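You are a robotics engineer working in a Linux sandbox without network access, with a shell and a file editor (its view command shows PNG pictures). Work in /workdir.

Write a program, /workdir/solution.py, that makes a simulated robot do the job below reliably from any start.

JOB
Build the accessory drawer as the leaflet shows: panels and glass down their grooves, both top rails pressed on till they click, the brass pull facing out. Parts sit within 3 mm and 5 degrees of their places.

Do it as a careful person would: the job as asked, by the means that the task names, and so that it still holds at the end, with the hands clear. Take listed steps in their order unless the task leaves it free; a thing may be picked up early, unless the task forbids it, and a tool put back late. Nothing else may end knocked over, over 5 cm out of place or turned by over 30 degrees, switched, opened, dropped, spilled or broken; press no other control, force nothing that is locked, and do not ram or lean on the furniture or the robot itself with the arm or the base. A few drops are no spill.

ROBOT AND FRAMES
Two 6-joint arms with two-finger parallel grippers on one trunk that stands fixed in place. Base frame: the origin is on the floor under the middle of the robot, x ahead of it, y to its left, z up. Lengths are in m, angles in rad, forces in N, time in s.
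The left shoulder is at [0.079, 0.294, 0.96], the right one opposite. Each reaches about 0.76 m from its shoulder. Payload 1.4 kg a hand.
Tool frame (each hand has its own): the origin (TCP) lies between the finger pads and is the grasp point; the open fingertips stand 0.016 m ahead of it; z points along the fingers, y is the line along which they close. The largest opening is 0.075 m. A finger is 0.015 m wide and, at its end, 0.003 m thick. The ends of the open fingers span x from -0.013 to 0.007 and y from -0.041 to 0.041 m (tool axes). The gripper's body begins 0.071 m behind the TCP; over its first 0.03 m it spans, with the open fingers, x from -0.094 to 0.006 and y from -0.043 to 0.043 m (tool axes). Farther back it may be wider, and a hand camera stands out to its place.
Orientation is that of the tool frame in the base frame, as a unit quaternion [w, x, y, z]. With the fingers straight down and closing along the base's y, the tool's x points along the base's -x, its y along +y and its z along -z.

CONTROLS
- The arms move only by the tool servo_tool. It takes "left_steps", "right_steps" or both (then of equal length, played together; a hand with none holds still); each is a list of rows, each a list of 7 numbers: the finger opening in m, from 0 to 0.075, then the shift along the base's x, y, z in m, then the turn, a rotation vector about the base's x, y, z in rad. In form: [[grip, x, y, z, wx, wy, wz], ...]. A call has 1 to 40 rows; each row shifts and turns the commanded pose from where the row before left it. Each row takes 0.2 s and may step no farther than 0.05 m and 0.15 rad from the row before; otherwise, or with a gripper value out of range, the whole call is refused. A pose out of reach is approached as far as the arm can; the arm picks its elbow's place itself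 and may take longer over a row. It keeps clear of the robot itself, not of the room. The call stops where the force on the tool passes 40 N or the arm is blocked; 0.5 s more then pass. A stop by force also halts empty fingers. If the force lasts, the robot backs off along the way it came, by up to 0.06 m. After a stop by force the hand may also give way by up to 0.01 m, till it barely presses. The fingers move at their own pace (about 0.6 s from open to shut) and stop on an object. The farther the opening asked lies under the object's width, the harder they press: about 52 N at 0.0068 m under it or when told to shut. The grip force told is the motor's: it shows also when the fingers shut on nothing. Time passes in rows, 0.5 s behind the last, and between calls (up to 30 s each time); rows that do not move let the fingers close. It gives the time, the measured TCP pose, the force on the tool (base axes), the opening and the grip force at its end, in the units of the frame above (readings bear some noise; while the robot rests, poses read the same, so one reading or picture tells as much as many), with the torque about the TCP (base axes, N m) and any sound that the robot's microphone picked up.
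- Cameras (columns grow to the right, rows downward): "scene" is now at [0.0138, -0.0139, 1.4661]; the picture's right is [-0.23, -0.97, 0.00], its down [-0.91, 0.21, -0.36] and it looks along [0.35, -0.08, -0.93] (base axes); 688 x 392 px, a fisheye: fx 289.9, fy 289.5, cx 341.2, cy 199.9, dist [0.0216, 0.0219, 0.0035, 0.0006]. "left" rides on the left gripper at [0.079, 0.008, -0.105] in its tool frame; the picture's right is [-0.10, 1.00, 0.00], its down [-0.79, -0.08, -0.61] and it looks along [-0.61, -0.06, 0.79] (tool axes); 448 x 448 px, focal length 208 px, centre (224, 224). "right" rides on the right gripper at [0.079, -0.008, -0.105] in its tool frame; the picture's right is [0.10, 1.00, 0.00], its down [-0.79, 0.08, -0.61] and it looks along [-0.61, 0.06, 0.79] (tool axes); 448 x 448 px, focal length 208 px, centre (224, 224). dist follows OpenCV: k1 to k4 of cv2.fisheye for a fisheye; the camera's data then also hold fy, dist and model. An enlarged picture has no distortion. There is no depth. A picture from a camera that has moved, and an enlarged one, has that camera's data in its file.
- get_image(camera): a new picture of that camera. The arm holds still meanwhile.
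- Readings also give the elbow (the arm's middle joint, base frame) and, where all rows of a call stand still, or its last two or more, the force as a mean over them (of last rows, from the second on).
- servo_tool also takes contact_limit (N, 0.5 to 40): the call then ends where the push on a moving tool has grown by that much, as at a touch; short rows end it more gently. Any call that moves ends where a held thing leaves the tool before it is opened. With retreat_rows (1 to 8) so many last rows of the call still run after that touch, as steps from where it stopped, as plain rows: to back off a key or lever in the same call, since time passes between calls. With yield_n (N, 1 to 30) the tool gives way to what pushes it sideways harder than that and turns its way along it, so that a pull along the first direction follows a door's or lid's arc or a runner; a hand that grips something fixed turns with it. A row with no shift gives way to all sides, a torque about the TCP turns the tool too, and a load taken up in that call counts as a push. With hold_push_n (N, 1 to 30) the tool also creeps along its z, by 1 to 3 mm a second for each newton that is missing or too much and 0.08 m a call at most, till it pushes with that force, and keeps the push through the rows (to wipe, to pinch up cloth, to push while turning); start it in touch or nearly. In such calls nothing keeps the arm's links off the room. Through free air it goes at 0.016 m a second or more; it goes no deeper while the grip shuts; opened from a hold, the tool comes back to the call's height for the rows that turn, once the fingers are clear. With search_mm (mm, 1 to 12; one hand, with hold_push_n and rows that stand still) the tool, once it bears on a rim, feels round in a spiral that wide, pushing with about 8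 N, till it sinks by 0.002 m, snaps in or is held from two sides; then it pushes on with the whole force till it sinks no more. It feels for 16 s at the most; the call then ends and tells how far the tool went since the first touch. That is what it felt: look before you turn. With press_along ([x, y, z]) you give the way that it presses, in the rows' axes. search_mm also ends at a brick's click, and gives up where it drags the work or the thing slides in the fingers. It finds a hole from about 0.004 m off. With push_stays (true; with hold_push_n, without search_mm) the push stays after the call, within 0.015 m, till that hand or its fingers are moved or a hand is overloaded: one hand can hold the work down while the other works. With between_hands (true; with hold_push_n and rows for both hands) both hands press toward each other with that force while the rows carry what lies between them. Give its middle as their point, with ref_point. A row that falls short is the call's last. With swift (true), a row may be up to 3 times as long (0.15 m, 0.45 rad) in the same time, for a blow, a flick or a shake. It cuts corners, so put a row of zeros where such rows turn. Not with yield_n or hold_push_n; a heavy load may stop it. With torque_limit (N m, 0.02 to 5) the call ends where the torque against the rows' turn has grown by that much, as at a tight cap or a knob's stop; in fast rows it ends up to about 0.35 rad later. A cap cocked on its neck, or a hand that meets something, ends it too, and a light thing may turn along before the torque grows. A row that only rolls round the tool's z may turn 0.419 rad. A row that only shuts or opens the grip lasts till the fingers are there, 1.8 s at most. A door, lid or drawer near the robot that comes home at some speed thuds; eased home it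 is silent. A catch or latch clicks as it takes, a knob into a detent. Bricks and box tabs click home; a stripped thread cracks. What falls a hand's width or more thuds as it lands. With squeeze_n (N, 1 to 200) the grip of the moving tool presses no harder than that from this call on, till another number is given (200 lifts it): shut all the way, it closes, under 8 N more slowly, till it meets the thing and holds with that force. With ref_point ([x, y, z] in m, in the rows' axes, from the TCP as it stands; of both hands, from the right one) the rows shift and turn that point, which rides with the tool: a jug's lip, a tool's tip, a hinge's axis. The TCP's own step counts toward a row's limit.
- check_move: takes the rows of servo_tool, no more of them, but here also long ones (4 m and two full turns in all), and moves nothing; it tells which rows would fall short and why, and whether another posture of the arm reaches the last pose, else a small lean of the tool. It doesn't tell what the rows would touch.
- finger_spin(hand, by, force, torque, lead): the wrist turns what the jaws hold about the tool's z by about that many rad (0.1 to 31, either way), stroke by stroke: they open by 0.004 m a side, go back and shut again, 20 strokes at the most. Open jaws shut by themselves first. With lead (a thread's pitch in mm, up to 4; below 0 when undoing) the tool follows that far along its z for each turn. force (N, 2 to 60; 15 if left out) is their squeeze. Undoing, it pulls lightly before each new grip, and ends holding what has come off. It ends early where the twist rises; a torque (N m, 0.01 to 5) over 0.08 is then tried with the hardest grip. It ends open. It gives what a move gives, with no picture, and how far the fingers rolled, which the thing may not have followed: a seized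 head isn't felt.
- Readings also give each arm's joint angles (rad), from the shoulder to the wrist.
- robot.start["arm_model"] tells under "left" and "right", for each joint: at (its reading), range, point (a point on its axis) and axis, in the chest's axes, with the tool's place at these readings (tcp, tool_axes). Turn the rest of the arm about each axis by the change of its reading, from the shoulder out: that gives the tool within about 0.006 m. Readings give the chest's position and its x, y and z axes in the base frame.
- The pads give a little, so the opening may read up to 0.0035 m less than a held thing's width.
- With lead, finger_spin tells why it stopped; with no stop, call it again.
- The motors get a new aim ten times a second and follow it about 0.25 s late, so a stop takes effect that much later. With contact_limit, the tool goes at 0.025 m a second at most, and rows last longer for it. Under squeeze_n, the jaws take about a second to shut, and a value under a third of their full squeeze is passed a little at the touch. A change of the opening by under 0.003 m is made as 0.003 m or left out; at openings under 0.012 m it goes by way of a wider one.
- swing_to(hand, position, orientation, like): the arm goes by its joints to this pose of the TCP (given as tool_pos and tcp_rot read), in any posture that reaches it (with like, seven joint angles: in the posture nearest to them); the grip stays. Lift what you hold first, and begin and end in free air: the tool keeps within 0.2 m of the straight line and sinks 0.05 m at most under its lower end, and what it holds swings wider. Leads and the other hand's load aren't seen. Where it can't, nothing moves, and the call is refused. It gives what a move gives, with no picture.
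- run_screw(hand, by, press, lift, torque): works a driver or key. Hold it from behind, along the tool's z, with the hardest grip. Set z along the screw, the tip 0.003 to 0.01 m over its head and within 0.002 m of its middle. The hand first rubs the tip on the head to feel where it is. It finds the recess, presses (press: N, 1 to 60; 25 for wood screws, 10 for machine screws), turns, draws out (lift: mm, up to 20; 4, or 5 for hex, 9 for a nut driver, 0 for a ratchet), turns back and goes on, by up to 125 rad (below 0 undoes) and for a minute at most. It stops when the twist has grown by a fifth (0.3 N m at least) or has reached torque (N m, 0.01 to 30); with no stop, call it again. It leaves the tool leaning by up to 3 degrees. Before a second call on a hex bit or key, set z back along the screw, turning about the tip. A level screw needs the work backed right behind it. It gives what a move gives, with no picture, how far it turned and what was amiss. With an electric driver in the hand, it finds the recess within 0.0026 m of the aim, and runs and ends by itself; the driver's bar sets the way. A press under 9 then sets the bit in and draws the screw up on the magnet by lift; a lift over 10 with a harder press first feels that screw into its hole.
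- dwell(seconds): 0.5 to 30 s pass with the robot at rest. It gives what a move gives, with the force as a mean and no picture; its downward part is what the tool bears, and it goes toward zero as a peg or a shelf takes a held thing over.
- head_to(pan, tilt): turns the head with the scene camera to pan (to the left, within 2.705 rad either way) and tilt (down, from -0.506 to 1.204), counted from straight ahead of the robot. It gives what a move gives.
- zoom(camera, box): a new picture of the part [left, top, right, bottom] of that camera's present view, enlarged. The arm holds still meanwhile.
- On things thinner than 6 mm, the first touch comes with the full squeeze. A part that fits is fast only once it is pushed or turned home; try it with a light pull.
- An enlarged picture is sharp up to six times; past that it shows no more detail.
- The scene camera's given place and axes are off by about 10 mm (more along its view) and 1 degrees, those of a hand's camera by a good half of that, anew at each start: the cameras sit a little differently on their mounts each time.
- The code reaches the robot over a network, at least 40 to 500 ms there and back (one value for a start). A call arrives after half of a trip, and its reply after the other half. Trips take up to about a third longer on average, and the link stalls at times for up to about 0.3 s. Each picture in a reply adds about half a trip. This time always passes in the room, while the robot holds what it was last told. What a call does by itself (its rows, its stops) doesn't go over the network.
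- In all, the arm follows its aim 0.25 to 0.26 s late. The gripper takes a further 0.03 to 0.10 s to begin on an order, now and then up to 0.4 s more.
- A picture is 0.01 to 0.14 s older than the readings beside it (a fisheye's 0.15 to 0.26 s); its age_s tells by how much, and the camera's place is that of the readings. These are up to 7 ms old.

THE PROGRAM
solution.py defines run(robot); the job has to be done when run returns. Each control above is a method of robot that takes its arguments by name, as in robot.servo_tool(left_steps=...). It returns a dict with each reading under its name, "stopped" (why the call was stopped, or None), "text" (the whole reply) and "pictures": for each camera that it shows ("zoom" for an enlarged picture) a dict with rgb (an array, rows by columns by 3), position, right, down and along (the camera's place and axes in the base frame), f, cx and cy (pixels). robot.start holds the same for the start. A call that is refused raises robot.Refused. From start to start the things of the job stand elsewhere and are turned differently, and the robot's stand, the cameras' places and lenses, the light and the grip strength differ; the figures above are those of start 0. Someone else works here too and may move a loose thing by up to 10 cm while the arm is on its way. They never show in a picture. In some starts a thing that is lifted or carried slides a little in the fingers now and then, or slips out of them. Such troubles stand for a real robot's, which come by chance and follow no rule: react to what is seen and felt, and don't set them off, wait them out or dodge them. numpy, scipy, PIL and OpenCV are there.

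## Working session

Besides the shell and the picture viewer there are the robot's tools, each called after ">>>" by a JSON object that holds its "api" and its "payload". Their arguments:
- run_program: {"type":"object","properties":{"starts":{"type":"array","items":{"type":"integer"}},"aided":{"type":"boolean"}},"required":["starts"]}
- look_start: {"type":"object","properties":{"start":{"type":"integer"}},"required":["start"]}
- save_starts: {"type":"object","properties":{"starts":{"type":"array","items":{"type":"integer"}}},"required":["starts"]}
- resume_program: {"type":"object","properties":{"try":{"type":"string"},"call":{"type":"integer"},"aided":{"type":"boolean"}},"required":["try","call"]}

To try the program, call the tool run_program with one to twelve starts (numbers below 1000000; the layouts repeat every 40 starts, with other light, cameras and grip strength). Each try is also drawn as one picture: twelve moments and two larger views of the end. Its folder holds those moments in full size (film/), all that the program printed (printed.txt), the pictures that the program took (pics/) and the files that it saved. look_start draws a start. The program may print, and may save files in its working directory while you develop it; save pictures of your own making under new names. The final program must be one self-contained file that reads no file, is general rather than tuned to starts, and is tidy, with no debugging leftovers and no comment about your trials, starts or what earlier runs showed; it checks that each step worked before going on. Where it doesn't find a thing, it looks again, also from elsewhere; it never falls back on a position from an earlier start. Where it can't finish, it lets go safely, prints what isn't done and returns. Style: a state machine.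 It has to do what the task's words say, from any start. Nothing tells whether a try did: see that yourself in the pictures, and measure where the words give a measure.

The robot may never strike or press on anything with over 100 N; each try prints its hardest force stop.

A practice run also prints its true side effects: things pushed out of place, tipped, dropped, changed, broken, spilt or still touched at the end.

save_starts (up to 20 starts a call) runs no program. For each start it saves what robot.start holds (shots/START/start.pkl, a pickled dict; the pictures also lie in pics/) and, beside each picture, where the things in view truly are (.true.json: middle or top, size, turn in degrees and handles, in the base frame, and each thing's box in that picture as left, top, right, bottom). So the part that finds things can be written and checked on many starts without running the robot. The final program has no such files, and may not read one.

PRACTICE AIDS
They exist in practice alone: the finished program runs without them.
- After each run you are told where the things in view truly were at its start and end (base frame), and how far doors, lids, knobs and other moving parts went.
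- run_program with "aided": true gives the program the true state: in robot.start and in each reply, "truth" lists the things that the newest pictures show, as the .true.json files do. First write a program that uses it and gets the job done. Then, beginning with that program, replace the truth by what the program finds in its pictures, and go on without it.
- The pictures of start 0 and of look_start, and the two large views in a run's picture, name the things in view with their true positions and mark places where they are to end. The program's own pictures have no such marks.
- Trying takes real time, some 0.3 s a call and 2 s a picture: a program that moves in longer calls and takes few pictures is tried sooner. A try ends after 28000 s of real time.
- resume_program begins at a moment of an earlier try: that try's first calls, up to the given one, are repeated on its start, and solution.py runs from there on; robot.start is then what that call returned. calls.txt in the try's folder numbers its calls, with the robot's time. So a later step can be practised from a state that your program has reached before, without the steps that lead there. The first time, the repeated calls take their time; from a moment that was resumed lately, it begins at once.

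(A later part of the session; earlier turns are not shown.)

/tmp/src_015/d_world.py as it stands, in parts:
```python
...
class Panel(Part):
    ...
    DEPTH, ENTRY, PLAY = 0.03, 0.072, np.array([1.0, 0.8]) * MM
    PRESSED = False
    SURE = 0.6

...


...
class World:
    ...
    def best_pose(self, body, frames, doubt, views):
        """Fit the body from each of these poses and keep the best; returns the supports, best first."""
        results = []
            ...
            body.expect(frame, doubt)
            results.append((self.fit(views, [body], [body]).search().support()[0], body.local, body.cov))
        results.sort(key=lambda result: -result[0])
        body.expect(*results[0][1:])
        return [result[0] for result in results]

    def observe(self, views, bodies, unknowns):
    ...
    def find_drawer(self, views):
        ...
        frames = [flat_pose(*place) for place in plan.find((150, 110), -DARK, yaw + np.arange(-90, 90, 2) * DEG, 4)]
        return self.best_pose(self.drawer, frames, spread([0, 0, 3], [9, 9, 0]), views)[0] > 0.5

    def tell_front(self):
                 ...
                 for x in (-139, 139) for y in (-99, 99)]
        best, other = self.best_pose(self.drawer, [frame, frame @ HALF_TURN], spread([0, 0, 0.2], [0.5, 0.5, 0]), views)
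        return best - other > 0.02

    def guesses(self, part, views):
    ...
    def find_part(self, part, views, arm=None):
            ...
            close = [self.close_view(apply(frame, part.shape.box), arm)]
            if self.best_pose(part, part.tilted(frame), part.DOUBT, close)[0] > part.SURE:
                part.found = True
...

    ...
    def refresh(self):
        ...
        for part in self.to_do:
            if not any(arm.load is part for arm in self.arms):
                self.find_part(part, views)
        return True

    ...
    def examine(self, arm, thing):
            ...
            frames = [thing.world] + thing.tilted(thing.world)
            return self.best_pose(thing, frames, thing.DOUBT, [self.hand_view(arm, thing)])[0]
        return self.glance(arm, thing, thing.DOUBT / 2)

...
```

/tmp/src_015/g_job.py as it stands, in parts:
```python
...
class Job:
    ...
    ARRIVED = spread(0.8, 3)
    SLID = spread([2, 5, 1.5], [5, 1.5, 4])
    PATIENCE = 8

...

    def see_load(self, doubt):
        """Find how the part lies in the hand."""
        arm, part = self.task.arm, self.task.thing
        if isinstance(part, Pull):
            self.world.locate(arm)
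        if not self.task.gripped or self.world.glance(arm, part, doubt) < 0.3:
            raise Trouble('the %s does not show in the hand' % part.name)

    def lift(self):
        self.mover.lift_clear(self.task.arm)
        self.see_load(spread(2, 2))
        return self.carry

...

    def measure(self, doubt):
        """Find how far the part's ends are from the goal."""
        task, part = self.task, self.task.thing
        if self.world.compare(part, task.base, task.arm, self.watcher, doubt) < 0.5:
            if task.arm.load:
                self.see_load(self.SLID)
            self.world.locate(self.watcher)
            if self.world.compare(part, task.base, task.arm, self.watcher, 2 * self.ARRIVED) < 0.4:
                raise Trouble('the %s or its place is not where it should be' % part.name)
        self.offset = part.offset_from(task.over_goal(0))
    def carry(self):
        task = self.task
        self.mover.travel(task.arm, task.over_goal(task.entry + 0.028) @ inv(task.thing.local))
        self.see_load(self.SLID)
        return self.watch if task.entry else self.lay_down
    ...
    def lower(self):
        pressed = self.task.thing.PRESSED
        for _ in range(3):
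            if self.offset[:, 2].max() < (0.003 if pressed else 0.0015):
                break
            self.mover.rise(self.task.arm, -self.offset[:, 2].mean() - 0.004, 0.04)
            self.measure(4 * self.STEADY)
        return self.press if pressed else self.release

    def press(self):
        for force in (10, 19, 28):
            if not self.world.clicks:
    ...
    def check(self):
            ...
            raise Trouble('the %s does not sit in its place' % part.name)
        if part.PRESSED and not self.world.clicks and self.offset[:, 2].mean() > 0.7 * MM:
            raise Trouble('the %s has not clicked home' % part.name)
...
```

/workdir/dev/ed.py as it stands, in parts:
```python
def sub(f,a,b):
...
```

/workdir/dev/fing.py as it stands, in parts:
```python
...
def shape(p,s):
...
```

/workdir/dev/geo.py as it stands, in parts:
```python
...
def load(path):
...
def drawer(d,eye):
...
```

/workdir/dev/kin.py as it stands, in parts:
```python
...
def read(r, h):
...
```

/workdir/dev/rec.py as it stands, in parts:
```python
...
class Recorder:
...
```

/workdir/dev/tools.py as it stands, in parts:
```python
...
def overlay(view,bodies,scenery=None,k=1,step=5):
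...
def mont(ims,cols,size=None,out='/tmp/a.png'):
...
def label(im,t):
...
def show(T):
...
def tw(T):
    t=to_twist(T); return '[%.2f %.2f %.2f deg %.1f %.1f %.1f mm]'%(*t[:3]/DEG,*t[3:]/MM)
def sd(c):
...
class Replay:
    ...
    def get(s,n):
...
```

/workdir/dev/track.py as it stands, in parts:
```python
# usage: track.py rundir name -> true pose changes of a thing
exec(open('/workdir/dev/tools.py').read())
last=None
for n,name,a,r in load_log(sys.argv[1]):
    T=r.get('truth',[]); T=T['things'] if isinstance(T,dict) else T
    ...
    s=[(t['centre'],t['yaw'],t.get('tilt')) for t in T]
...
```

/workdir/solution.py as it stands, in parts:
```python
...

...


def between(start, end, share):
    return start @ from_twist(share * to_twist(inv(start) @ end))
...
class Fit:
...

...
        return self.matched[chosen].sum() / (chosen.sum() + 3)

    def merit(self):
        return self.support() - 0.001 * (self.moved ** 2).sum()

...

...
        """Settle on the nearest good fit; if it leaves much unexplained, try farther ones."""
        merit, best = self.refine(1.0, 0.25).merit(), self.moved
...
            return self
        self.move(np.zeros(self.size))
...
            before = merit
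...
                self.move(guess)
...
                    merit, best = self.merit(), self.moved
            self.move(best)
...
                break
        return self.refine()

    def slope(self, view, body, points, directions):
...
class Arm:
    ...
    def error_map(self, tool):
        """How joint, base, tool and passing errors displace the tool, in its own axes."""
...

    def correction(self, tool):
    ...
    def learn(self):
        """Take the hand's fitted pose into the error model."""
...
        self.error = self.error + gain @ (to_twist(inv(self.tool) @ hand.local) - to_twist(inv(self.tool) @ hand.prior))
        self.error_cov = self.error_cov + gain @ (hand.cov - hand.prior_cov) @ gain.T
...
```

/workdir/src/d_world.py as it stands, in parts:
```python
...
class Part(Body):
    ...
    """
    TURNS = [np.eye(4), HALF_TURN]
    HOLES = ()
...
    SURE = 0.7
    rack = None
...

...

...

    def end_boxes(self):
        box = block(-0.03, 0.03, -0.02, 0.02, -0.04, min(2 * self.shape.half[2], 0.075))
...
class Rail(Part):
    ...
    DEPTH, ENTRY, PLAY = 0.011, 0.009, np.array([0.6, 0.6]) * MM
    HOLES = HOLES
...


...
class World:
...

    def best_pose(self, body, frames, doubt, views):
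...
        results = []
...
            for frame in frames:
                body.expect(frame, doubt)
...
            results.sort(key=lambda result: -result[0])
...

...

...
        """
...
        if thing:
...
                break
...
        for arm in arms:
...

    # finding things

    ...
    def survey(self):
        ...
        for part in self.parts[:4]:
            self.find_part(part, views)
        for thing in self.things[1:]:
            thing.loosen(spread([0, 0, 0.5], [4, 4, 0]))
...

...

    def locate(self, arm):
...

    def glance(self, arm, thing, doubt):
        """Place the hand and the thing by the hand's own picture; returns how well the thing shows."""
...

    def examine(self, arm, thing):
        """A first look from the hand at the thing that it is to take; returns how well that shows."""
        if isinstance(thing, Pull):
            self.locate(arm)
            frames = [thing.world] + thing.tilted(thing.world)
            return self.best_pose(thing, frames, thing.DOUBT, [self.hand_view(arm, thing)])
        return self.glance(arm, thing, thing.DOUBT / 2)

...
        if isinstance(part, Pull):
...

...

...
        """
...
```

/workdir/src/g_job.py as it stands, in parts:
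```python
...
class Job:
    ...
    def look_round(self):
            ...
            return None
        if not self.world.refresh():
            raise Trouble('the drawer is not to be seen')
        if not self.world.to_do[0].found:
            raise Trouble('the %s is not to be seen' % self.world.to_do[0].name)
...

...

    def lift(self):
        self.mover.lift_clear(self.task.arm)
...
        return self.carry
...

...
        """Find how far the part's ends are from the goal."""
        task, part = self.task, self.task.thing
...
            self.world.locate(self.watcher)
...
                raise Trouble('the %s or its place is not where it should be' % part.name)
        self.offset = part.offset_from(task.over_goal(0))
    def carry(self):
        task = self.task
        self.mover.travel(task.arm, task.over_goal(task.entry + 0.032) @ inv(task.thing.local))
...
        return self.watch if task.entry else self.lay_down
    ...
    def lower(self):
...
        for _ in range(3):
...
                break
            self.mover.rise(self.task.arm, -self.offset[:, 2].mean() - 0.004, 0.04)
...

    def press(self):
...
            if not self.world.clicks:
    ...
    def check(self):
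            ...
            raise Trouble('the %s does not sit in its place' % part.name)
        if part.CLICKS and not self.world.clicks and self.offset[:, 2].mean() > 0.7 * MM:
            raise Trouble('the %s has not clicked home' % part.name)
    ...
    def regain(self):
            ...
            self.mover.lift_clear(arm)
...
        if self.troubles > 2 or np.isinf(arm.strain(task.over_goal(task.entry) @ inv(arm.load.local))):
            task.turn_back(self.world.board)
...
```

```bash
cd /workdir && sed -i 's|^if os.path.exists("/tmp/a.png"): os.remove("/tmp/a.png")|os.system("rm -f /tmp/a.png")|' dev/tools.py && cat > /tmp/e.py <<'E'
exec(open('dev/ed.py').read())
sub('b_','''    NTRY, KEEP, ROUNDS, LEAPS, GOOD, W2, RW, PTS = 12000, 300, 4, 3, 0.9, 0.5, (0.1,), 110
''','')
sub('b_','def search(self):','def search(self, enough=0.9):')
sub('b_','''        for round_ in range(3):
            if merit > self.GOOD:
                break
            before = merit
            self.move(best * (round_ > 0))
            for guess in self.leaps(self.W2 if round_ else 1.0):
                self.move(guess)
                if self.refine(*self.RW).merit() > merit:
                    merit, best = self.merit(), self.moved
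            self.move(best)
            if round_ and merit < before + 0.02:
                break
        return self.refine()
''','''        if merit > enough:
            return self
        self.move(np.zeros(self.size))
        for width in (1.0, 0.5, 0.5):
            before = merit
            for guess in self.leaps(width):
                self.move(guess)
                if self.refine(0.25, 0.08).merit() > merit:
                    merit, best = self.merit(), self.moved
            self.move(best)
            if merit > enough or (width < 1 and merit < before + 0.02):
                break
        return self.refine()
''')
sub('b_','self.PTS //','110 //'); sub('b_','self.NTRY','6000'); sub('b_','self.ROUNDS','3'); sub('b_','self.KEEP','200'); sub('b_','self.LEAPS','3')
sub('b_','''    def support(self, body=None, views=None):
        """Share of the edge points that found an edge, and their number."""
        chosen = np.isin(self.labels[:, 0], [self.views.index(v) for v in views or self.views])
        if body is not None:
            chosen &= self.labels[:, 1] == self.bodies.index(body)
        return self.matched[chosen].sum() / (chosen.sum() + 3), int(chosen.sum())

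    def merit(self):
        return self.support()[0] - ''','''    def support(self, bodies=None, views=None):
        """Share of the edge points that found an edge."""
        chosen = (np.isin(self.labels[:, 0], [self.views.index(view) for view in views or self.views])
                  & np.isin(self.labels[:, 1], [self.bodies.index(body) for body in bodies or self.bodies]))
        return self.matched[chosen].sum() / (chosen.sum() + 3)

    def merit(self):
        return self.support() - ''')
sub('a_','''def between(start''','''def twist_map(frame):
    """Takes a small twist of the parent to the same twist in this frame's own axes."""
    lever = np.eye(6)
    lever[3:, :3] = np.cross(np.eye(3), frame[:3, 3]).T
    return np.kron(np.eye(2), frame[:3, :3].T) @ lever


def between(start''')
sub('c_','''        base = np.eye(6)
        base[3:, :3] = np.cross(np.eye(3), tool[:3, 3] - [0.4, 0, BOARD_TOP]).T
        to_tool = np.kron(np.eye(2), tool[:3, :3].T)
        return np.hstack([to_tool @ self.jacobian(self.solve(tool)), to_tool @ base, np.eye(6), np.eye(6)])
''','''        return np.hstack([twist_map(pose(tool[:3, :3])) @ self.jacobian(self.solve(tool)),
                          twist_map(shift(-0.4, 0, -BOARD_TOP) @ tool), np.eye(6), np.eye(6)])
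''')
sub('c_','''        hand = self.hand
        gain = self.error_cov @ self.error_map(self.tool).T @ inv(hand.prior_cov)
''','''        hand, effect = self.hand, self.error_map(self.tool)
        self.error_cov[18:, 18:] += hand.prior_cov - effect @ self.error_cov @ effect.T
        gain = self.error_cov @ effect.T @ inv(hand.prior_cov)
''')
sub('d_','''    def end_boxes(self):''','''    def guided_doubt(self):
        """How the part may lie in its guides."""
        length, _, height = self.shape.half / MM
        return spread(np.array([0.3 / height, 1.5 / length, 0.3 / length]) / DEG, [0.4, 0.3, 2.5])

    def slide_doubt(self):
        """How the part may have slid between the fingers that hold it."""
        to_own = twist_map(self.local)
        return to_own @ spread([0, 5, 0], [4, 0, 0.3 * self.DEPTH / MM]) @ to_own.T

    def end_boxes(self):''')
s=open('src/d_world.py').read()
a=s.index('    def best_pose('); b=s.index('    # finding things')
s=s[:a]+'''    def best_pose(self, body, frames, doubt, views):
        """Fit the body from each of these poses and keep the best; returns the supports, best first."""
        results = []
        for enough in (-np.inf, 0.75):
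            for frame in frames:
                body.expect(frame, doubt)
                results.append((self.fit(views, [body], [body]).search(enough).support(), frame, body.local, body.cov))
            results.sort(key=lambda result: -result[0])
            frames = [frame for support, frame, _, _ in results[:1] if support < 0.75]
        body.expect(*results[0][2:])
        return [result[0] for result in results]

    def observe(self, views, marks, thing=None, doubts=None):
        """Fit the thing, and the hands that took the pictures, against the marks.

        Each has a narrow doubt, and a wide one for when the narrow one explains little.
        Returns how well the thing shows, and how well the marks show to the camera that sees them worst.
        """
        cameras = [view.camera for view in views]
        arms = [arm for arm in self.arms if arm.camera in cameras]
        unknowns = {arm.hand: (arm.hand.cov, arm.hand.cov + 4 * arm.DRIFT) for arm in arms}
        if self.head in cameras:
            unknowns[self.drawer] = self.drawer.DOUBT / 30, self.drawer.DOUBT / 4
        if thing:
            unknowns[thing] = doubts
        starts, results = [body.local for body in unknowns], []
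        for wide in (0, 1):
            for (body, choice), start in zip(unknowns.items(), starts):
                body.expect(start, choice[wide])
            fit = self.fit(views, marks + [thing] * bool(thing), list(unknowns)).search(0.8 if len(views) > 2 else 0.9)
            shows = (fit.support(thing and [thing]),
                     min(fit.support(marks, [view for view in views if view.camera is camera]) for camera in cameras))
            results.append((fit.support() - 0.04 * wide, shows, [dict(vars(body)) for body in unknowns]))
            if min(shows) > 0.72:
                break
        _, shows, states = max(results, key=lambda result: result[0])
        for body, state in zip(unknowns, states):
            vars(body).update(state)
        for arm in arms:
            arm.learn() if shows[1] > 0.45 else arm.predict()
        return shows

'''+s[b:]
a=s.index('    def glance(')
s=s[:a]+'''    def marks(self, apart=None):
        """What stands fast, to place the hands by."""
        fast = [self.board, self.drawer] + [part for part in self.parts if part.done]
        return [mark for mark in fast if mark is not apart]

    def locate(self, arm):
        """Place the hand by its own picture; returns how well the marks show."""
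        return self.observe([self.hand_view(arm)], self.marks())[1]

    def glance(self, arm, thing, doubt):
        """Place the hand and the thing by the hand's own picture; returns how well the thing shows."""
        return self.observe([self.hand_view(arm, thing)], self.marks(thing), thing, (doubt, doubt))[0]

    def examine(self, arm, thing):
        """A first look from the hand at the thing that it is to take; returns how well that shows."""
        if isinstance(thing, Pull):
            self.locate(arm)
            frames = [thing.world] + thing.tilted(thing.world)
            return self.best_pose(thing, frames, thing.DOUBT, [self.hand_view(arm, thing)])[0]
        return self.glance(arm, thing, thing.DOUBT / 2)

    def see_load(self, arm):
        """Find how the part lies in the hand; returns how well it and the marks show."""
        part = arm.load
        views = [self.hand_view(arm), self.close_view(np.vstack([part.box, self.drawer.box]))]
        if isinstance(part, Pull):
            views.append(self.hand_view(arm, part))
        pinched = spread(0.7, 0.6)
        return self.observe(views, self.marks(), part, [pinched + part.slide_doubt() * k for k in (0.05, 1)])

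    def compare(self, task, watcher, doubt=None):
        """Place the part against its goal, from the head and from a watching hand.

        Without a doubt given, the part is taken to be in its guides. Returns how well all shows.
        """
        part, holder = task.thing, task.thing.parent
        wide = spread(1, 3) + (part.slide_doubt() if holder else 0)
        if doubt is None:
            lifted = to_twist(inv(task.over_goal(0)) @ part.world) * [0, 1, 0, 0, 0, 1]
            part.parent, part.local, doubt = task.base, task.goal @ from_twist(lifted), part.guided_doubt()
        boxes, marks, views = part.end_boxes(), [task.base], []
        if isinstance(part, Pull):
            boxes, marks = [np.vstack(boxes)] + self.glass.end_boxes(), [task.base, self.glass]
            views = [self.close_view(boxes[0], task.arm)]
            task.arm.loosen(spread(0.3, np.sqrt(doubt[5, 5]) / MM))
        views += [self.close_view(np.vstack(boxes))] + [self.close_view(box, watcher) for box in boxes]
        shows = self.observe(views, marks, part, (doubt, wide))
        part.attach(holder)
        return min(shows)


'''
s=s.replace('.support()[0]','.support()')
open('src/d_world.py','w').write(s)
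sub('d_','''        best, other = self.best_pose(self.drawer, [frame, frame @ HALF_TURN], spread([0, 0, 0.2], [0.5, 0.5, 0]), views)
        return best - other > 0.02
''','''        supports = [self.best_pose(self.drawer, [frame @ turn], self.drawer.DOUBT / 80, views)[0] for turn in Part.TURNS]
        self.drawer.local = frame @ Part.TURNS[np.argmax(supports)]
        return np.ptp(supports) > 0.02
''')
sub('d_','''            if not any(arm.load is part for arm in self.arms):
                self.find_part(part, views)
''','''            self.find_part(part, views)
''')
sub('d_','''    TURNS = [np.eye(4), HALF_TURN]
    HOLES = ()
    PRESSED = True
''','''    TURNS = [np.eye(4), HALF_TURN]
    HOLES = ()
    CLICKS = False
''')
sub('d_','''    PRESSED = False
''','')
sub('d_','''    HOLES = HOLES
''','''    HOLES = HOLES
    CLICKS = True
''')
s=open('src/d_world.py').read().replace('views)[0]','views)').replace('close)[0]','close)').replace('thing)])[0]','thing)])').replace("        return [result[0] for result in results]\n","        return results[0][0]\n").replace('returns the supports, best first','returns its support')
open('src/d_world.py','w').write(s)
sub('g_','''    SLID = spread([2, 5, 1.5], [5, 1.5, 4])
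''','')
sub('g_','''    def see_load(self, doubt):
        """Find how the part lies in the hand."""
        arm, part = self.task.arm, self.task.thing
        if isinstance(part, Pull):
            self.world.locate(arm)
        if not self.task.gripped or self.world.glance(arm, part, doubt) < 0.3:
            raise Trouble('the %s does not show in the hand' % part.name)
''','''    def check_load(self):
        part_shows, marks_show = self.world.see_load(self.task.arm)
        if not self.task.gripped or part_shows < 0.3:
            raise Trouble('the %s does not show in the hand' % self.task.thing.name)
        if marks_show < 0.45:
            raise Trouble('the drawer is not where it was seen')
''')
sub('g_','self.see_load(spread(2, 2))','self.check_load()')
sub('g_','''    def measure(self, doubt):
        """Find how far the part's ends are from the goal."""
        task, part = self.task, self.task.thing
        if self.world.compare(part, task.base, task.arm, self.watcher, doubt) < 0.5:
            if task.arm.load:
                self.see_load(self.SLID)
            self.world.locate(self.watcher)
            if self.world.compare(part, task.base, task.arm, self.watcher, 2 * self.ARRIVED) < 0.4:
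''','''    def measure(self, doubt=None):
        """Find how far the part's ends are from the goal."""
        task, part = self.task, self.task.thing
        if self.world.compare(task, self.watcher, doubt) < 0.55:
            self.world.locate(self.watcher)
            if self.world.compare(task, self.watcher, self.ARRIVED) < 0.45:
''')
sub('g_','''task.over_goal(task.entry + 0.028) @ inv(task.thing.local))
        self.see_load(self.SLID)''','''task.over_goal(task.entry + 0.032) @ inv(task.thing.local))
        self.check_load()''')
sub('g_','''        pressed = self.task.thing.PRESSED
        for _ in range(3):
            if self.offset[:, 2].max() < (0.003 if pressed else 0.0015):
                break
            self.mover.rise(self.task.arm, -self.offset[:, 2].mean() - 0.004, 0.04)
            self.measure(4 * self.STEADY)
        return self.press if pressed else self.release
''','''        clicks = self.task.thing.CLICKS
        for _ in range(3):
            if self.offset[:, 2].max() < (0.003 if clicks else 0.0012):
                break
            self.mover.rise(self.task.arm, -self.offset[:, 2].mean() - 0.004, 0.04)
            self.measure()
        return self.press if clicks else self.release
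''')
sub('g_','for force in (10, 19, 28):','for force in (14, 22, 30):')
sub('g_','self.measure(4 * self.STEADY)','self.measure()')
sub('g_','part.PRESSED','part.CLICKS')
sub('g_','''        self.world.refresh()
        self.see_load(6 * self.SLID)
''','''        self.world.follow_drawer(self.world.overview())
        self.check_load()
''')
E
python3 /tmp/e.py; cat > dev/hook.py <<'E'
np.set_printoptions(precision=2,suppress=True,linewidth=170)
import functools as _ft
def _wrap(cls,name,after=None,before=None):
    f=getattr(cls,name)
    @_ft.wraps(f)
    def g(s,*a,**k):
        if before: before(s,*a,**k)
        r=f(s,*a,**k)
        if after: after(s,r,*a,**k)
        return r
    setattr(cls,name,g)
def _nm(b): return getattr(b,'name','board')
_fits=[]
_wrap(World,'fit',lambda w,r,*a: _fits.append(r))
def _obs(w,shows,views,marks,thing=None,doubts=None):
    arms=[a for a in w.arms if any(v.camera is a.camera for v in views)]
    k=int(len(_fits)>1 and _fits[1].support()-0.04>_fits[0].support()); fit=w._last=_fits[k]
    sup=lambda bs:'/'.join('%02.0f'%(100*fit.support(bs,[v])) for v in views)
    log('  ',w.robot.n,'obs'+['','n','W'][len(_fits)-1+k],' '.join(a.name[0]+tw(inv(a.tool)@a.hand.world) for a in arms),'M',sup(marks),*(['T',sup([thing]),'d'+tw(inv(thing.prior)@thing.local)] if thing else []))
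_wrap(World,'observe',_obs,lambda *a: _fits.clear())
_wrap(World,'best_pose',lambda w,r,b,fr,d,v: log('  ',w.robot.n,'best',_nm(b),'%.2f'%r,show(b.world)),lambda *a: _fits.clear())
_wrap(World,'listen',lambda w,r,rd: log('  ',w.robot.n,'HEARD',rd['heard']) if rd.get('heard') else None)
def _task(p,t):
    if t: log('TASK',t.thing.name,t.arm.name,'to',_nm(t.base),'take',show(t.take),'goal',show(t.goal if t.goal.ndim==2 else t.goal[-1]),t.goal.shape[:-2])
_wrap(Planner,'next_transfer',_task)
_wrap(Planner,'lookout',lambda p,r,t: log('   lookout',r is not None and show(r)))
_wrap(Job,'measure',lambda j,r,d=None: log('      OFF',(j.offset/MM).ravel().round(1),'roll %.1f'%(to_twist(inv(j.task.over_goal(0))@j.task.thing.world)[0]/DEG),'lead',((j.task.arm.aim-j.task.arm.tool)[:3,3]/MM).round(0),'inhand',tw(j.task.hold@inv(j.task.arm.hand.world)@j.task.thing.world)))
_wrap(Mover,'set_grip',lambda m,r,a,o: log('   grip',a.opening))
_wrap(Mover,'stand',lambda m,r,a,c,**k: log('   push',k['hold_push_n'],a.force,show(a.tool)) if k.get('hold_push_n') else None)
for _n,_f in list(vars(Job).items()):
    if callable(_f) and _f.__code__.co_argcount==1 and _n not in ('run','check_load') and not hasattr(_f,'__wrapped__'):
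        _wrap(Job,_n,None,lambda j,_n=_n: log(j.robot.n,'%.0fs'%j.robot.t,_n.upper()))
import builtins as _bi
def print(*a,**k):
    _bi.print(*a,**k)
    if 'file' not in k: log('PRINT',*a)
def run(robot):
    global JOB
    JOB=Job(Recorder(robot))
    try: JOB.run()
    except Exception:
        import traceback; log(traceback.format_exc()); print('CRASH',traceback.format_exc()[-300:])
E
sed -i "s/return '\[%.2f %.2f %.2f deg %.1f %.1f %.1f mm\]'/return '[%.1f %.1f %.1f|%.1f %.1f %.1f]'/" dev/rec.py
cat > dev/replay.py <<'E'
# usage: replay.py rundir cols size n1 n2 ... [cur] [v] -> overlays of the fits that ended at these calls
exec(open('/workdir/dev/tools.py').read())
d=sys.argv[1]; cur='cur' in sys.argv; verbose='v' in sys.argv
cols,size=int(sys.argv[2]),int(sys.argv[3]); NS=[int(a) for a in sys.argv[4:] if a.isdigit()]
src=open('/workdir/solution.py' if cur else d+'/solution.py').read()
exec(compile(src,'solution.py','exec'))
R=Replay(d); Recorder=lambda r:r
log=(lambda *a: _bi.print(*a) if R.n>=min(NS)-3 else None) if verbose else (lambda *a:None)
IM={}
def draw(w,*a):
    if R.n in NS:
        f=_fits[-1]; IM[R.n]=[label(overlay(v,f.bodies,f.scenery,k=size/v.size[0],step=8),R.n) for v in f.views]
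_wrap(World,'observe',draw); _wrap(World,'best_pose',draw)
R.log=R.log[:max(NS)+1]
try: run(R)
except EndOfLog as e: _bi.print('end',e)
mont([i for n in NS for i in IM.get(n,[])],cols,size)
E
dev/mk; grep -n 'best_pose\|support' src/d_world.py src/g_job.py | cut -c1-170
```

```text
src/d_world.py:180:    def best_pose(self, body, frames, doubt, views):
src/d_world.py:181:        """Fit the body from each of these poses and keep the best; returns its support."""
src/d_world.py:186:                results.append((self.fit(views, [body], [body]).search(enough).support(), frame, body.local, body.cov))
src/d_world.py:188:            frames = [frame for support, frame, _, _ in results[:1] if support < 0.75]
src/d_world.py:210:            shows = (fit.support(thing and [thing]),
src/d_world.py:211:                     min(fit.support(marks, [view for view in views if view.camera is camera]) for camera in cameras))
src/d_world.py:212:            results.append((fit.support() - 0.04 * wide, shows, [dict(vars(body)) for body in unknowns]))
src/d_world.py:227:        if Fit([view], arm.fingers, [arm.camera], [arm.hand]).search().support() < 0.7:
src/d_world.py:240:            if Fit(views, [self.board], [self.head, self.board], []).search().support() > 0.45:
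src/d_world.py:248:        return self.best_pose(self.drawer, frames, spread([0, 0, 3], [9, 9, 0]), views) > 0.5
src/d_world.py:255:        supports = [self.best_pose(self.drawer, [frame @ turn], self.drawer.DOUBT / 80, views) for turn in Part.TURNS]
src/d_world.py:256:        self.drawer.local = frame @ Part.TURNS[np.argmax(supports)]
src/d_world.py:257:        return np.ptp(supports) > 0.02
src/d_world.py:276:        part.found = part.found and self.best_pose(part, last, part.DOUBT / 4, views) > 0.6
src/d_world.py:279:            if self.best_pose(part, part.tilted(frame), part.DOUBT, close) > part.SURE:
src/d_world.py:298:        if self.best_pose(drawer, [last], drawer.DOUBT, views) > 0.55 or self.find_drawer(views):
src/d_world.py:332:            return self.best_pose(thing, frames, thing.DOUBT, [self.hand_view(arm, thing)])
src/g_job.py:111:                world.best_pose(drawer, [drawer.local], drawer.DOUBT, [world.close_view(drawer.box)])
```

>>> {"api": "run_program", "payload": {"starts": [3,6,8,9], "aided": true}}

```text
start 3: the program ran to its end; ended at 517 s after 410 calls; force stops 0; side effects: none; picture: runs/016_start3/film.png
truly, at the start (base frame, m): drawer floor middle [0.425, -0.141, 0.796], turned -91.0 degrees; side panel middle [0.457, 0.074, 0.784], turned -91.0 degrees; side panel middle [0.458, 0.139, 0.784], turned -91.0 degrees; back panel middle [0.422, -0.421, 0.784], turned -1.0 degrees; glass pane middle [0.423, -0.356, 0.784], turned -1.0 degrees; brass pull middle [0.269, -0.2, 0.756], turned -47.0 degrees; top rail middle [0.426, 0.286, 0.756], turned 124.0 degrees; top rail middle [0.386, -0.567, 0.754], turned 62.0 degrees; grey work board middle [0.425, -0.141, 0.752], turned -91.0 degrees; white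 lounge t-shirt middle [0.738, -0.233, 0.784], its own corners (two of the hem, then the upper outer ends) [[0.832, -0.225, 0.743], [0.728, -0.251, 0.742], [0.819, -0.104, 0.752], [0.807, -0.292, 0.741]], the middle of its top edge [0.628, -0.201, 0.745], 12% lying open
truly, at the end (base frame, m): drawer floor middle [0.425, -0.141, 0.796], turned -91.0 degrees; side panel middle [0.423, -0.28, 0.8], turned -91.0 degrees; side panel middle [0.428, -0.002, 0.8], turned -91.0 degrees; back panel middle [0.524, -0.142, 0.8], turned 89.0 degrees; glass pane middle [0.326, -0.141, 0.8], turned 89.0 degrees; brass pull middle [0.319, -0.141, 0.824], turned -91.0 degrees; top rail middle [0.427, -0.002, 0.842], turned 89.0 degrees; top rail middle [0.424, -0.28, 0.842], turned 89.0 degrees
approach: the second top rail is not where it was seen
descend: the fingers do not get round the brass pull
The drawer is built.

start 6: the program ran to its end; ended at 550 s after 266 calls; force stops 0; side effects: none; picture: runs/016_start6/film.png
truly, at the start (base frame, m): drawer floor middle [0.54, -0.123, 0.796], turned -90.0 degrees; side panel middle [0.569, 0.092, 0.784], turned -90.0 degrees; side panel middle [0.569, 0.157, 0.784], turned -90.0 degrees; back panel middle [0.54, -0.403, 0.784], turned 0.0 degrees; glass pane middle [0.54, -0.338, 0.784], turned 0.0 degrees; brass pull middle [0.51, 0.288, 0.756], turned -113.0 degrees; top rail middle [0.539, 0.232, 0.762], turned -90.0 degrees; top rail middle [0.493, -0.452, 0.76], turned -95.0 degrees
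truly, at the end (base frame, m): drawer floor middle [0.483, -0.145, 0.796], turned -114.0 degrees; side panel middle [0.437, -0.251, 0.8], turned -113.0 degrees; side panel middle [0.569, 0.157, 0.784], turned -90.0 degrees; back panel middle [0.574, -0.184, 0.8], turned 66.0 degrees; glass pane middle [0.54, -0.338, 0.784], turned 0.0 degrees; brass pull middle [0.51, 0.288, 0.756], turned -113.0 degrees; top rail middle [0.539, 0.232, 0.762], turned -90.0 degrees; top rail middle [0.493, -0.452, 0.76], turned -95.0 degrees
align: the first side panel or its place is not where it should be
check: the first side panel does not sit in its place
grasp: the fingers did not shut squarely on the first side panel
grasp: the fingers did not shut squarely on the first side panel
grasp: the fingers did not shut squarely on the first side panel
grasp: the fingers did not shut squarely on the first side panel
grasp: the fingers did not shut squarely on the first side panel
grasp: the fingers did not shut squarely on the first side panel
Not done: first side panel, second side panel, glass pane, first top rail, second top rail, brass pull.

start 8: the program ran to its end; ended at 538 s after 476 calls; force stops 0; side effects: none; picture: runs/016_start8/film.png
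truly, at the start (base frame, m): drawer floor middle [0.396, -0.02, 0.796], turned 17.0 degrees; side panel middle [0.415, 0.176, 0.784], turned -89.0 degrees; side panel middle [0.414, 0.241, 0.784], turned -89.0 degrees; back panel middle [0.389, -0.319, 0.784], turned 1.0 degrees; glass pane middle [0.389, -0.254, 0.784], turned 1.0 degrees; brass pull middle [0.251, 0.167, 0.756], turned -168.0 degrees; top rail middle [0.397, 0.392, 0.755], turned -131.0 degrees; top rail middle [0.39, -0.472, 0.755], turned -155.0 degrees; grey work board middle [0.387, -0.039, 0.752], turned -89.0 degrees
truly, at the end (base frame, m): drawer floor middle [0.396, -0.021, 0.796], turned 17.0 degrees; side panel middle [0.53, 0.019, 0.8], turned -163.0 degrees; side panel middle [0.264, -0.062, 0.8], turned -163.0 degrees; back panel middle [0.367, 0.074, 0.8], turned 17.0 degrees; glass pane middle [0.425, -0.116, 0.8], turned 17.0 degrees; brass pull middle [0.427, -0.122, 0.824], turned 17.0 degrees; top rail middle [0.529, 0.02, 0.842], turned -163.0 degrees; top rail middle [0.263, -0.061, 0.842], turned 17.0 degrees
descend: the fingers do not get round the brass pull
The drawer is built.

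start 9: the program ran to its end; ended at 822 s after 493 calls; force stops 0; side effects: none; picture: runs/016_start9/film.png
truly, at the start (base frame, m): drawer floor middle [0.41, -0.123, 0.796], turned 79.0 degrees; side panel middle [0.419, 0.111, 0.784], turned -91.0 degrees; side panel middle [0.419, 0.176, 0.784], turned -91.0 degrees; back panel middle [0.384, -0.384, 0.784], turned -1.0 degrees; glass pane middle [0.385, -0.319, 0.784], turned -1.0 degrees; brass pull middle [0.233, 0.098, 0.756], turned 18.0 degrees; top rail middle [0.404, 0.339, 0.755], turned 38.0 degrees; top rail middle [0.371, -0.514, 0.754], turned -176.0 degrees; grey work board middle [0.387, -0.104, 0.752], turned -91.0 degrees
truly, at the end (base frame, m): drawer floor middle [0.318, -0.106, 0.796], turned 70.0 degrees; side panel middle [0.272, -0.238, 0.8], turned -110.0 degrees; side panel middle [0.365, 0.024, 0.8], turned -110.0 degrees; back panel middle [0.224, -0.073, 0.8], turned 70.0 degrees; glass pane middle [0.411, -0.139, 0.8], turned 71.0 degrees; brass pull middle [0.232, 0.098, 0.756], turned 18.0 degrees; top rail middle [0.365, 0.025, 0.842], turned 71.0 degrees; top rail middle [0.272, -0.237, 0.842], turned -109.0 degrees
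lift: the right arm was stopped: stopped in row 6 (right hand): the held thing left the tool; the commanded pose is now the measured one
descend: the brass pull has moved
descend: the fingers do not get round the brass pull
descend: the fingers do not get round the brass pull
descend: the brass pull has moved
descend: the fingers do not get round the brass pull
descend: the fingers do not get round the brass pull
descend: the fingers do not get round the brass pull
descend: the fingers do not get round the brass pull
Not done: brass pull.
```

```bash
cd /workdir; echo --6; sed -n '/TASK first side/,/PRINT grasp/p' runs/016_start6/dbg.txt | head -75 | cut -c1-150 | grep -v 'best \(sec\|gl\|first top\|brass\)'; python3 dev/track.py runs/016_start6 'side' | sed -n '1,22p' | cut -c1-110
```

```text
--6
TASK first side panel right to drawer floor take (-40.7 0.0 21.9 | y180.0 p42.0 r180.0) goal (139.0 0.0 51.6 | y90.0 p0.0 r0.0) ()
102 179s APPROACH
   104 obs r[-0.4 -0.5 0.4|4.3 -5.8 -2.0] M 85 T 96 d[-0.0 -0.0 -0.1|0.4 -0.2 0.0]
104 190s DESCEND
   106 obs r[-0.4 -0.3 0.1|5.1 -6.1 -2.1] M 83 T 91 d[-0.1 -0.0 0.0|-0.2 -0.0 -0.0]
   108 obs r[-0.3 -0.1 0.3|4.4 -6.5 -2.3] M 84 T 89 d[0.1 0.0 -0.1|0.1 -0.0 0.0]
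   110 obs r[-0.4 -0.3 0.2|4.2 -6.2 -2.4] M 85 T 95 d[-0.0 0.0 0.0|0.1 -0.0 0.0]
   112 obs r[-0.3 -0.3 0.3|4.4 -7.2 -1.7] M 85 T 88 d[-0.0 0.0 -0.0|-0.1 0.1 0.0]
112 203s GRASP
   grip 0.0073
113 206s LIFT
   116 obs r[-0.4 -0.3 0.2|5.5 -6.8 -1.5] M 84/75 T 88/89 d[-0.3 -0.1 0.1|0.3 -0.2 -0.2]
116 208s CARRY
   119 obsn r[-0.7 -0.3 0.4|2.0 -4.5 -4.7] M 56/46 T 91/00 d[0.2 -0.3 0.1|0.5 0.2 -0.1]
119 216s WATCH
   lookout (418.0 -33.4 973.9 | y90.0 p53.0 r180.0)
   121 obsn l[1.6 4.5 -1.6|8.3 -2.9 5.4] M 52
121 226s ALIGN
   124 obsn l[1.6 4.5 -1.6|8.3 -2.9 5.4] M 22/21/35 T 00/83/78 d[0.5 -0.0 -1.1|-8.5 -2.4 -1.9]
   125 obsn l[1.7 4.5 -1.5|8.5 -2.7 5.3] M 54
   128 obsn l[1.7 4.5 -1.5|8.5 -2.7 5.3] M 25/32/45 T 00/87/74 d[1.0 -0.0 -1.6|-1.3 -2.1 -1.5]
PRINT align: the first side panel or its place is not where it should be
128 226s RECOVER
   grip 0.0072
129 240s REGAIN
   133 best drawer floor 0.62 (489.4 -128.7 748.0 | y-113.8 p-0.0 r0.0)
   135 obsn r[-0.8 -0.4 0.5|1.5 -5.4 -4.6] M 70/73 T 48/00 d[0.1 -0.0 0.5|0.4 -0.2 -0.1]
135 246s CARRY
   138 obsn r[-0.9 -0.5 0.4|1.5 -5.3 -4.9] M 76/69 T 40/29 d[0.1 -0.1 -0.0|0.3 -0.0 -0.2]
138 255s WATCH
   lookout (371.8 -32.7 935.2 | y105.0 p63.0 r180.0)
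   140 obsn l[-2.3 4.2 -2.5|14.7 7.4 6.7] M 71
140 265s ALIGN
   143 obsW l[-1.1 3.6 -1.3|10.3 8.6 13.5] M 58/43/59 T 55/98/97 d[-0.3 -0.9 1.2|15.3 2.8 0.8]
   144 obsW l[-1.8 3.8 -2.3|15.9 8.3 8.4] M 69
   147 obsW l[-1.2 3.1 -1.7|12.4 7.6 14.2] M 54/46/60 T 76/96/98 d[-0.5 -0.1 0.3|0.0 0.1 -0.3]
      OFF [ 16.2   2.2 102.8  16.1   5.8 106. ] roll -0.5 lead [0. 0. 0.] inhand [0.6 -1.3 -0.6|5.6 -2.4 -6.2]
   151 obsn l[-1.2 3.1 -1.7|12.3 7.3 14.3] M 60/53/55 T 53/96/99 d[-0.1 -0.1 0.3|1.4 0.2 0.2]
   152 obsW l[-1.6 3.7 -2.2|15.7 7.2 9.5] M 68
   155 obsW l[-1.2 2.4 -2.4|15.3 7.1 14.5] M 63/53/60 T 89/94/99 d[-0.8 0.1 0.2|-0.0 0.3 0.1]
      OFF [ 2.1  1.5 80.6  2.1  3.7 79.8] roll -1.5 lead [-1.  0.  1.] inhand [-0.3 -1.3 -0.1|6.9 -1.9 -5.8]
   159 obsn l[-1.2 2.3 -2.6|15.7 7.0 14.8] M 59/56/59 T 62/96/98 d[0.1 0.1 0.1|-0.7 0.7 -0.1]
      OFF [-1.2  0.4 80.3 -1.2  1.  80.3] roll -0.0 lead [-0.  0.  1.] inhand [-0.3 -1.2 0.0|6.2 -1.2 -6.0]
   163 obsn l[-1.1 2.2 -2.6|15.9 7.0 14.7] M 60/53/62 T 64/94/98 d[-0.0 0.0 0.1|-0.1 0.1 0.2]
      OFF [ 0.1  1.  78.8  0.1  1.1 79.5] roll 0.1 lead [-1. -1. -1.] inhand [-0.3 -1.2 0.1|6.0 -1.1 -5.8]
163 297s ENTER
   167 obsW l[-1.3 2.8 -3.4|16.9 5.8 3.2] M 78/89/91 T 20/91/98 d[0.1 0.8 0.4|-6.2 8.5 1.7]
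      OFF [-5.8 17.1 65.9 -5.8 19.6 64. ] roll 0.2 lead [-1.  0. -1.] inhand [-0.2 -0.4 0.5|-0.2 7.4 -4.3]
167 303s LOWER
   171 obsn l[-1.1 3.1 -3.3|15.0 6.7 2.6] M 94/85/44 T 00/66/87 d[-0.1 2.4 0.0|0.0 0.0 -5.3]
      OFF [-0.6 -0.1 -1.3 -0.6 -0.  -5.1] roll -0.1 lead [-8. -0. -6.] inhand [-1.5 1.9 0.7|-1.9 -14.1 -9.0]
171 311s RELEASE
   grip 0.0322
174 321s CHECK
   177 obsn l[-1.1 3.1 -3.3|14.9 6.7 2.5] M 80/88/46 T 00/73/50 d[-0.0 -1.1 -0.0|0.0 0.0 -3.0]
      OFF [-0.1 -0.  -6.  -0.1 -0.  -6.2] roll -0.1 lead [0. 0. 0.] inhand [-1.4 1.2 0.6|-5.7 -16.6 -66.3]
PRINT check: the first side panel does not sit in its place
177 321s RECOVER
   grip 0.0322
179 329s LOOK_ROUND
   184 best drawer floor 0.85 (479.7 -150.7 748.0 | y-113.7 p-0.0 r0.0)
   184 best first side panel 0.60 (429.1 -264.8 793.5 | y-23.7 p0.1 r-0.8)
   185 best first side panel 0.14 (566.1 87.1 783.6 | y0.0 p-0.0 r-0.6)
   186 best first side panel 0.87 (327.0 -341.1 784.2 | y89.9 p-0.1 r6.2)
187 339s PLAN
TASK first side panel right to drawer floor take (-1.9 0.0 22.6 | y180.0 p7.0 r180.0) goal (139.0 0.0 51.6 | y90.0 p0.0 r0.0) ()
187 339s APPROACH
   189 obsn r[1.8 -0.6 0.1|6.7 2.0 -2.3] M 72 T 77 d[-0.7 0.0 0.2|-0.0 -3.7 0.0]
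189 353s DESCEND
0 [([0.569, 0.092, 0.784], -90.0, 0), ([0.569, 0.157, 0.784], -90.0, 0)]
113 [([0.569, 0.093, 0.784], -90.0, 1), ([0.569, 0.157, 0.784], -90.0, 0)]
114 [([0.563, 0.091, 0.801], -89.0, 2), ([0.569, 0.157, 0.784], -90.0, 0)]
117 [([0.428, -0.234, 0.919], -119.0, 2), ([0.569, 0.157, 0.784], -90.0, 0)]
120 [([0.428, -0.234, 0.919], -119.0, 1), ([0.569, 0.157, 0.784], -90.0, 0)]
123 [([0.427, -0.234, 0.919], -119.0, 1), ([0.569, 0.157, 0.784], -90.0, 0)]
124 [([0.427, -0.234, 0.918], -119.0, 1), ([0.569, 0.157, 0.784], -90.0, 0)]
133 [([0.427, -0.235, 0.918], -119.0, 1), ([0.569, 0.157, 0.784], -90.0, 0)]
136 [([0.446, -0.25, 0.907], -112.0, 1), ([0.569, 0.157, 0.784], -90.0, 0)]
143 [([0.446, -0.251, 0.907], -112.0, 1), ([0.569, 0.157, 0.784], -90.0, 0)]
148 [([0.432, -0.249, 0.883], -112.0, 2), ([0.569, 0.157, 0.784], -90.0, 0)]
150 [([0.431, -0.249, 0.883], -112.0, 2), ([0.569, 0.157, 0.784], -90.0, 0)]
152 [([0.431, -0.249, 0.882], -112.0, 2), ([0.569, 0.157, 0.784], -90.0, 0)]
156 [([0.427, -0.25, 0.883], -113.0, 1), ([0.569, 0.157, 0.784], -90.0, 0)]
160 [([0.428, -0.251, 0.882], -113.0, 1), ([0.569, 0.157, 0.784], -90.0, 0)]
164 [([0.429, -0.252, 0.866], -113.0, 1), ([0.569, 0.157, 0.784], -90.0, 0)]
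168 [([0.436, -0.251, 0.802], -114.0, 2), ([0.569, 0.157, 0.784], -90.0, 0)]
169 [([0.437, -0.251, 0.802], -114.0, 2), ([0.569, 0.157, 0.784], -90.0, 0)]
172 [([0.437, -0.251, 0.802], -113.0, 2), ([0.569, 0.157, 0.784], -90.0, 0)]
173 [([0.437, -0.251, 0.8], -113.0, 1), ([0.569, 0.157, 0.784], -90.0, 0)]
174 [([0.437, -0.251, 0.8], -113.0, 0), ([0.569, 0.157, 0.784], -90.0, 0)]
```

```bash
cd /workdir && python3 dev/track.py runs/016_start6 'drawer' | tail -8 | cut -c1-100;  grep 'best drawer' runs/016_start6/dbg.txt | sed -n '8,22p'; python3 dev/replay.py runs/016_start6 3 440 102 119 133 >/dev/null
```

```text
36 [([0.478, -0.127, 0.797], -95.0, 0)]
37 [([0.474, -0.119, 0.796], -98.0, 0)]
39 [([0.485, -0.109, 0.796], -105.0, 0)]
40 [([0.488, -0.11, 0.796], -111.0, 0)]
42 [([0.491, -0.115, 0.796], -119.0, 0)]
43 [([0.491, -0.116, 0.796], -119.0, 0)]
53 [([0.491, -0.116, 0.796], -119.0, 0), ([0.868, -0.559, 0.873], -98.0, 0)]
117 [([0.483, -0.145, 0.796], -114.0, 0)]
   41 best drawer floor 0.95 (485.5 -116.0 748.0 | y-110.8 p-0.0 r0.0)
   44 best drawer floor 0.96 (488.3 -122.1 748.0 | y-119.3 p-0.0 r0.0)
   51 best drawer floor 0.94 (488.3 -122.2 748.0 | y-119.2 p-0.0 r0.0)
   101 best drawer floor 0.93 (488.1 -122.2 748.0 | y-119.2 p0.0 r0.0)
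   133 best drawer floor 0.62 (489.4 -128.7 748.0 | y-113.8 p-0.0 r0.0)
   184 best drawer floor 0.85 (479.7 -150.7 748.0 | y-113.7 p-0.0 r0.0)
   201 best drawer floor 0.85 (479.7 -150.8 748.0 | y-113.7 p-0.0 r0.0)
   215 best drawer floor 0.84 (479.7 -150.8 748.0 | y-113.7 p0.0 r0.0)
   228 best drawer floor 0.85 (479.7 -150.8 748.0 | y-113.7 p0.0 r0.0)
   242 best drawer floor 0.84 (479.7 -150.8 748.0 | y-113.7 p0.0 r0.0)
   255 best drawer floor 0.85 (479.7 -150.8 748.0 | y-113.7 p0.0 r0.0)
```

View /tmp/a.png

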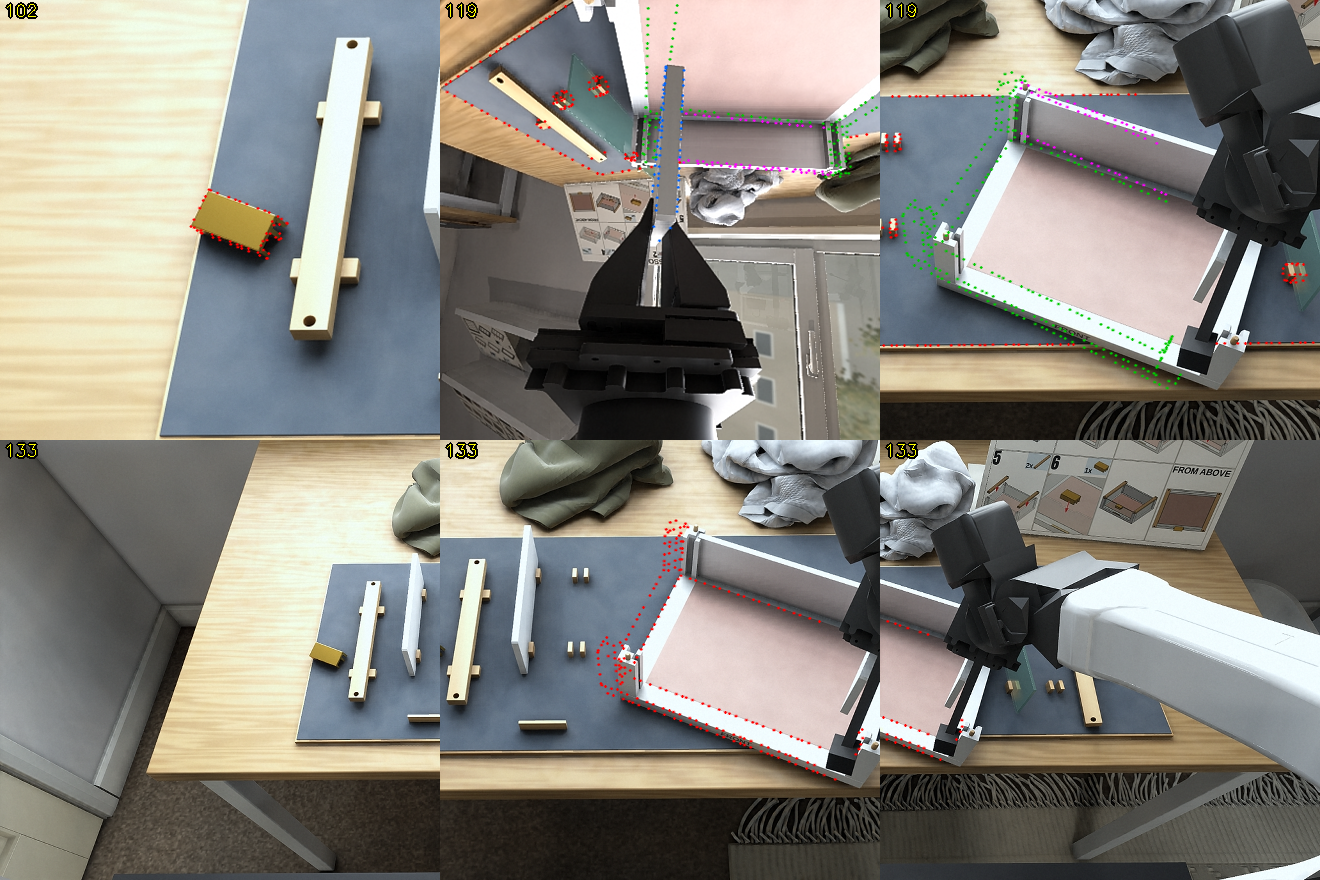

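```bash
cd /workdir && cat > dev/path.py <<'E'
# usage: path.py rundir n -> clearance along the rows of call n
exec(open('/workdir/dev/tools.py').read())
d=sys.argv[1]; N=int(sys.argv[2])
exec(compile(open(d+'/solution.py').read(),'solution.py','exec'))
R=Replay(d); Recorder=lambda r:r; log=lambda *a:None
def pre(m,arm,rows,**k):
    if R.n!=N-1: return
    T=arm.tool; obs=m.world.obstacles(arm.hand)
    for row in rows:
        T=pose(rot(row[4:])@T[:3,:3],T[:3,3]+row[1:4]); H=T@arm.correction(T)
        _bi.print(show(H),'hand %.0f'%(clearance(apply(H,arm.hull(arm.opening)),obs)/MM),arm.load and 'load %.0f'%(clearance(apply(H@arm.load.local,arm.load.shape.hull),obs)/MM),arm.solve(T))
    _bi.print(R.log[N][3]['text'][:200], R.log[N][3]['time_s']-R.log[N-1][3]['time_s'])
_wrap(Mover,'send',None,pre)
R.log=R.log[:N+1]
try: run(R)
except EndOfLog: pass
E
python3 dev/path.py runs/016_start6 117 | cut -c1-130
```

```text
(517.1 80.1 831.9 | y-178.1 p39.4 r-177.6) hand 15 load 4 [0.79 1.21 0.36 1.08 0.49 0.64]
(506.3 69.5 841.4 | y-176.5 p37.1 r-174.9) hand 12 load -1 [0.79 1.18 0.36 1.16 0.49 0.64]
(489.9 53.3 856.4 | y-174.4 p33.6 r-171.3) hand 7 load -6 [0.79 1.14 0.36 1.28 0.49 0.64]
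(473.6 37.2 871.8 | y-172.7 p30.2 r-168.1) hand 12 load 2 [0.79 1.1  0.35 1.39 0.49 0.64]
(457.6 21.3 887.6 | y-171.4 p26.9 r-165.3) hand 25 load 18 [0.79 1.07 0.35 1.5  0.49 0.64]
(451.0 5.0 905.4 | y-172.0 p25.7 r-164.2) hand 43 load 31 [0.77 1.01 0.39 1.55 0.49 0.65]
(455.4 -13.4 925.1 | y-175.0 p27.4 r-165.2) hand 50 load 44 [0.74 0.91 0.5  1.51 0.5  0.66]
(457.6 -33.2 943.7 | y-178.1 p29.1 r-166.3) hand 50 load 42 [0.71 0.81 0.6  1.48 0.5  0.67]
(457.5 -54.3 961.0 | y178.7 p30.7 r-167.5) hand 50 load 42 [0.68 0.72 0.71 1.45 0.51 0.69]
(454.9 -76.4 976.7 | y175.3 p32.3 r-168.9) hand 50 load 50 [0.64 0.62 0.82 1.41 0.52 0.7 ]
(450.0 -99.2 990.7 | y171.9 p33.9 r-170.3) hand 50 load 50 [0.61 0.51 0.92 1.38 0.53 0.71]
(442.8 -122.6 1002.6 | y168.3 p35.5 r-171.8) hand 50 load 50 [0.58 0.41 1.03 1.34 0.53 0.73]
(433.3 -146.2 1012.4 | y164.5 p37.1 r-173.5) hand 50 load 50 [0.54 0.31 1.15 1.3  0.54 0.74]
(421.6 -169.7 1019.7 | y160.6 p38.6 r-175.4) hand 50 load 50 [0.51 0.2  1.26 1.27 0.55 0.76]
(408.0 -192.8 1024.4 | y156.4 p40.1 r-177.4) hand 50 load 50 [0.47 0.1  1.37 1.23 0.56 0.77]
(392.7 -215.2 1026.3 | y152.1 p41.5 r-179.5) hand 50 load 50 [ 0.44 -0.01  1.49  1.19  0.57  0.79]
(388.4 -223.1 1010.2 | y150.3 p42.1 r179.5) hand 50 load 50 [ 0.42 -0.05  1.59  1.11  0.57  0.79]
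(390.5 -222.3 982.9 | y150.3 p42.1 r179.5) hand 50 load 50 [ 0.42 -0.04  1.69  1.    0.57  0.79]
(389.8 -222.7 955.5 | y150.3 p42.1 r179.5) hand 50 load 50 [ 0.42 -0.03  1.79  0.89  0.57  0.79]
(387.7 -223.6 937.4 | y150.3 p42.1 r179.5) hand 50 load 32 [ 0.42 -0.02  1.86  0.82  0.57  0.79]
(386.3 -224.3 928.4 | y150.3 p42.1 r179.5) hand 50 load 23 [ 0.42 -0.02  1.89  0.78  0.57  0.79]
CRASH f before: before(s,*a,**k)
               ~~~~~~^^^^^^^^^^
  File "/workdir/dev/path.py", line 12, in pre
    _bi.print(R.log[N][3]['text'][:200], R.log[N][3]['time_s']-R.log[N-1][3]['time_s'])
                                                               ~~~~~~~~~~~~~^^^^^^^^^^
KeyError: 'time_s'
```

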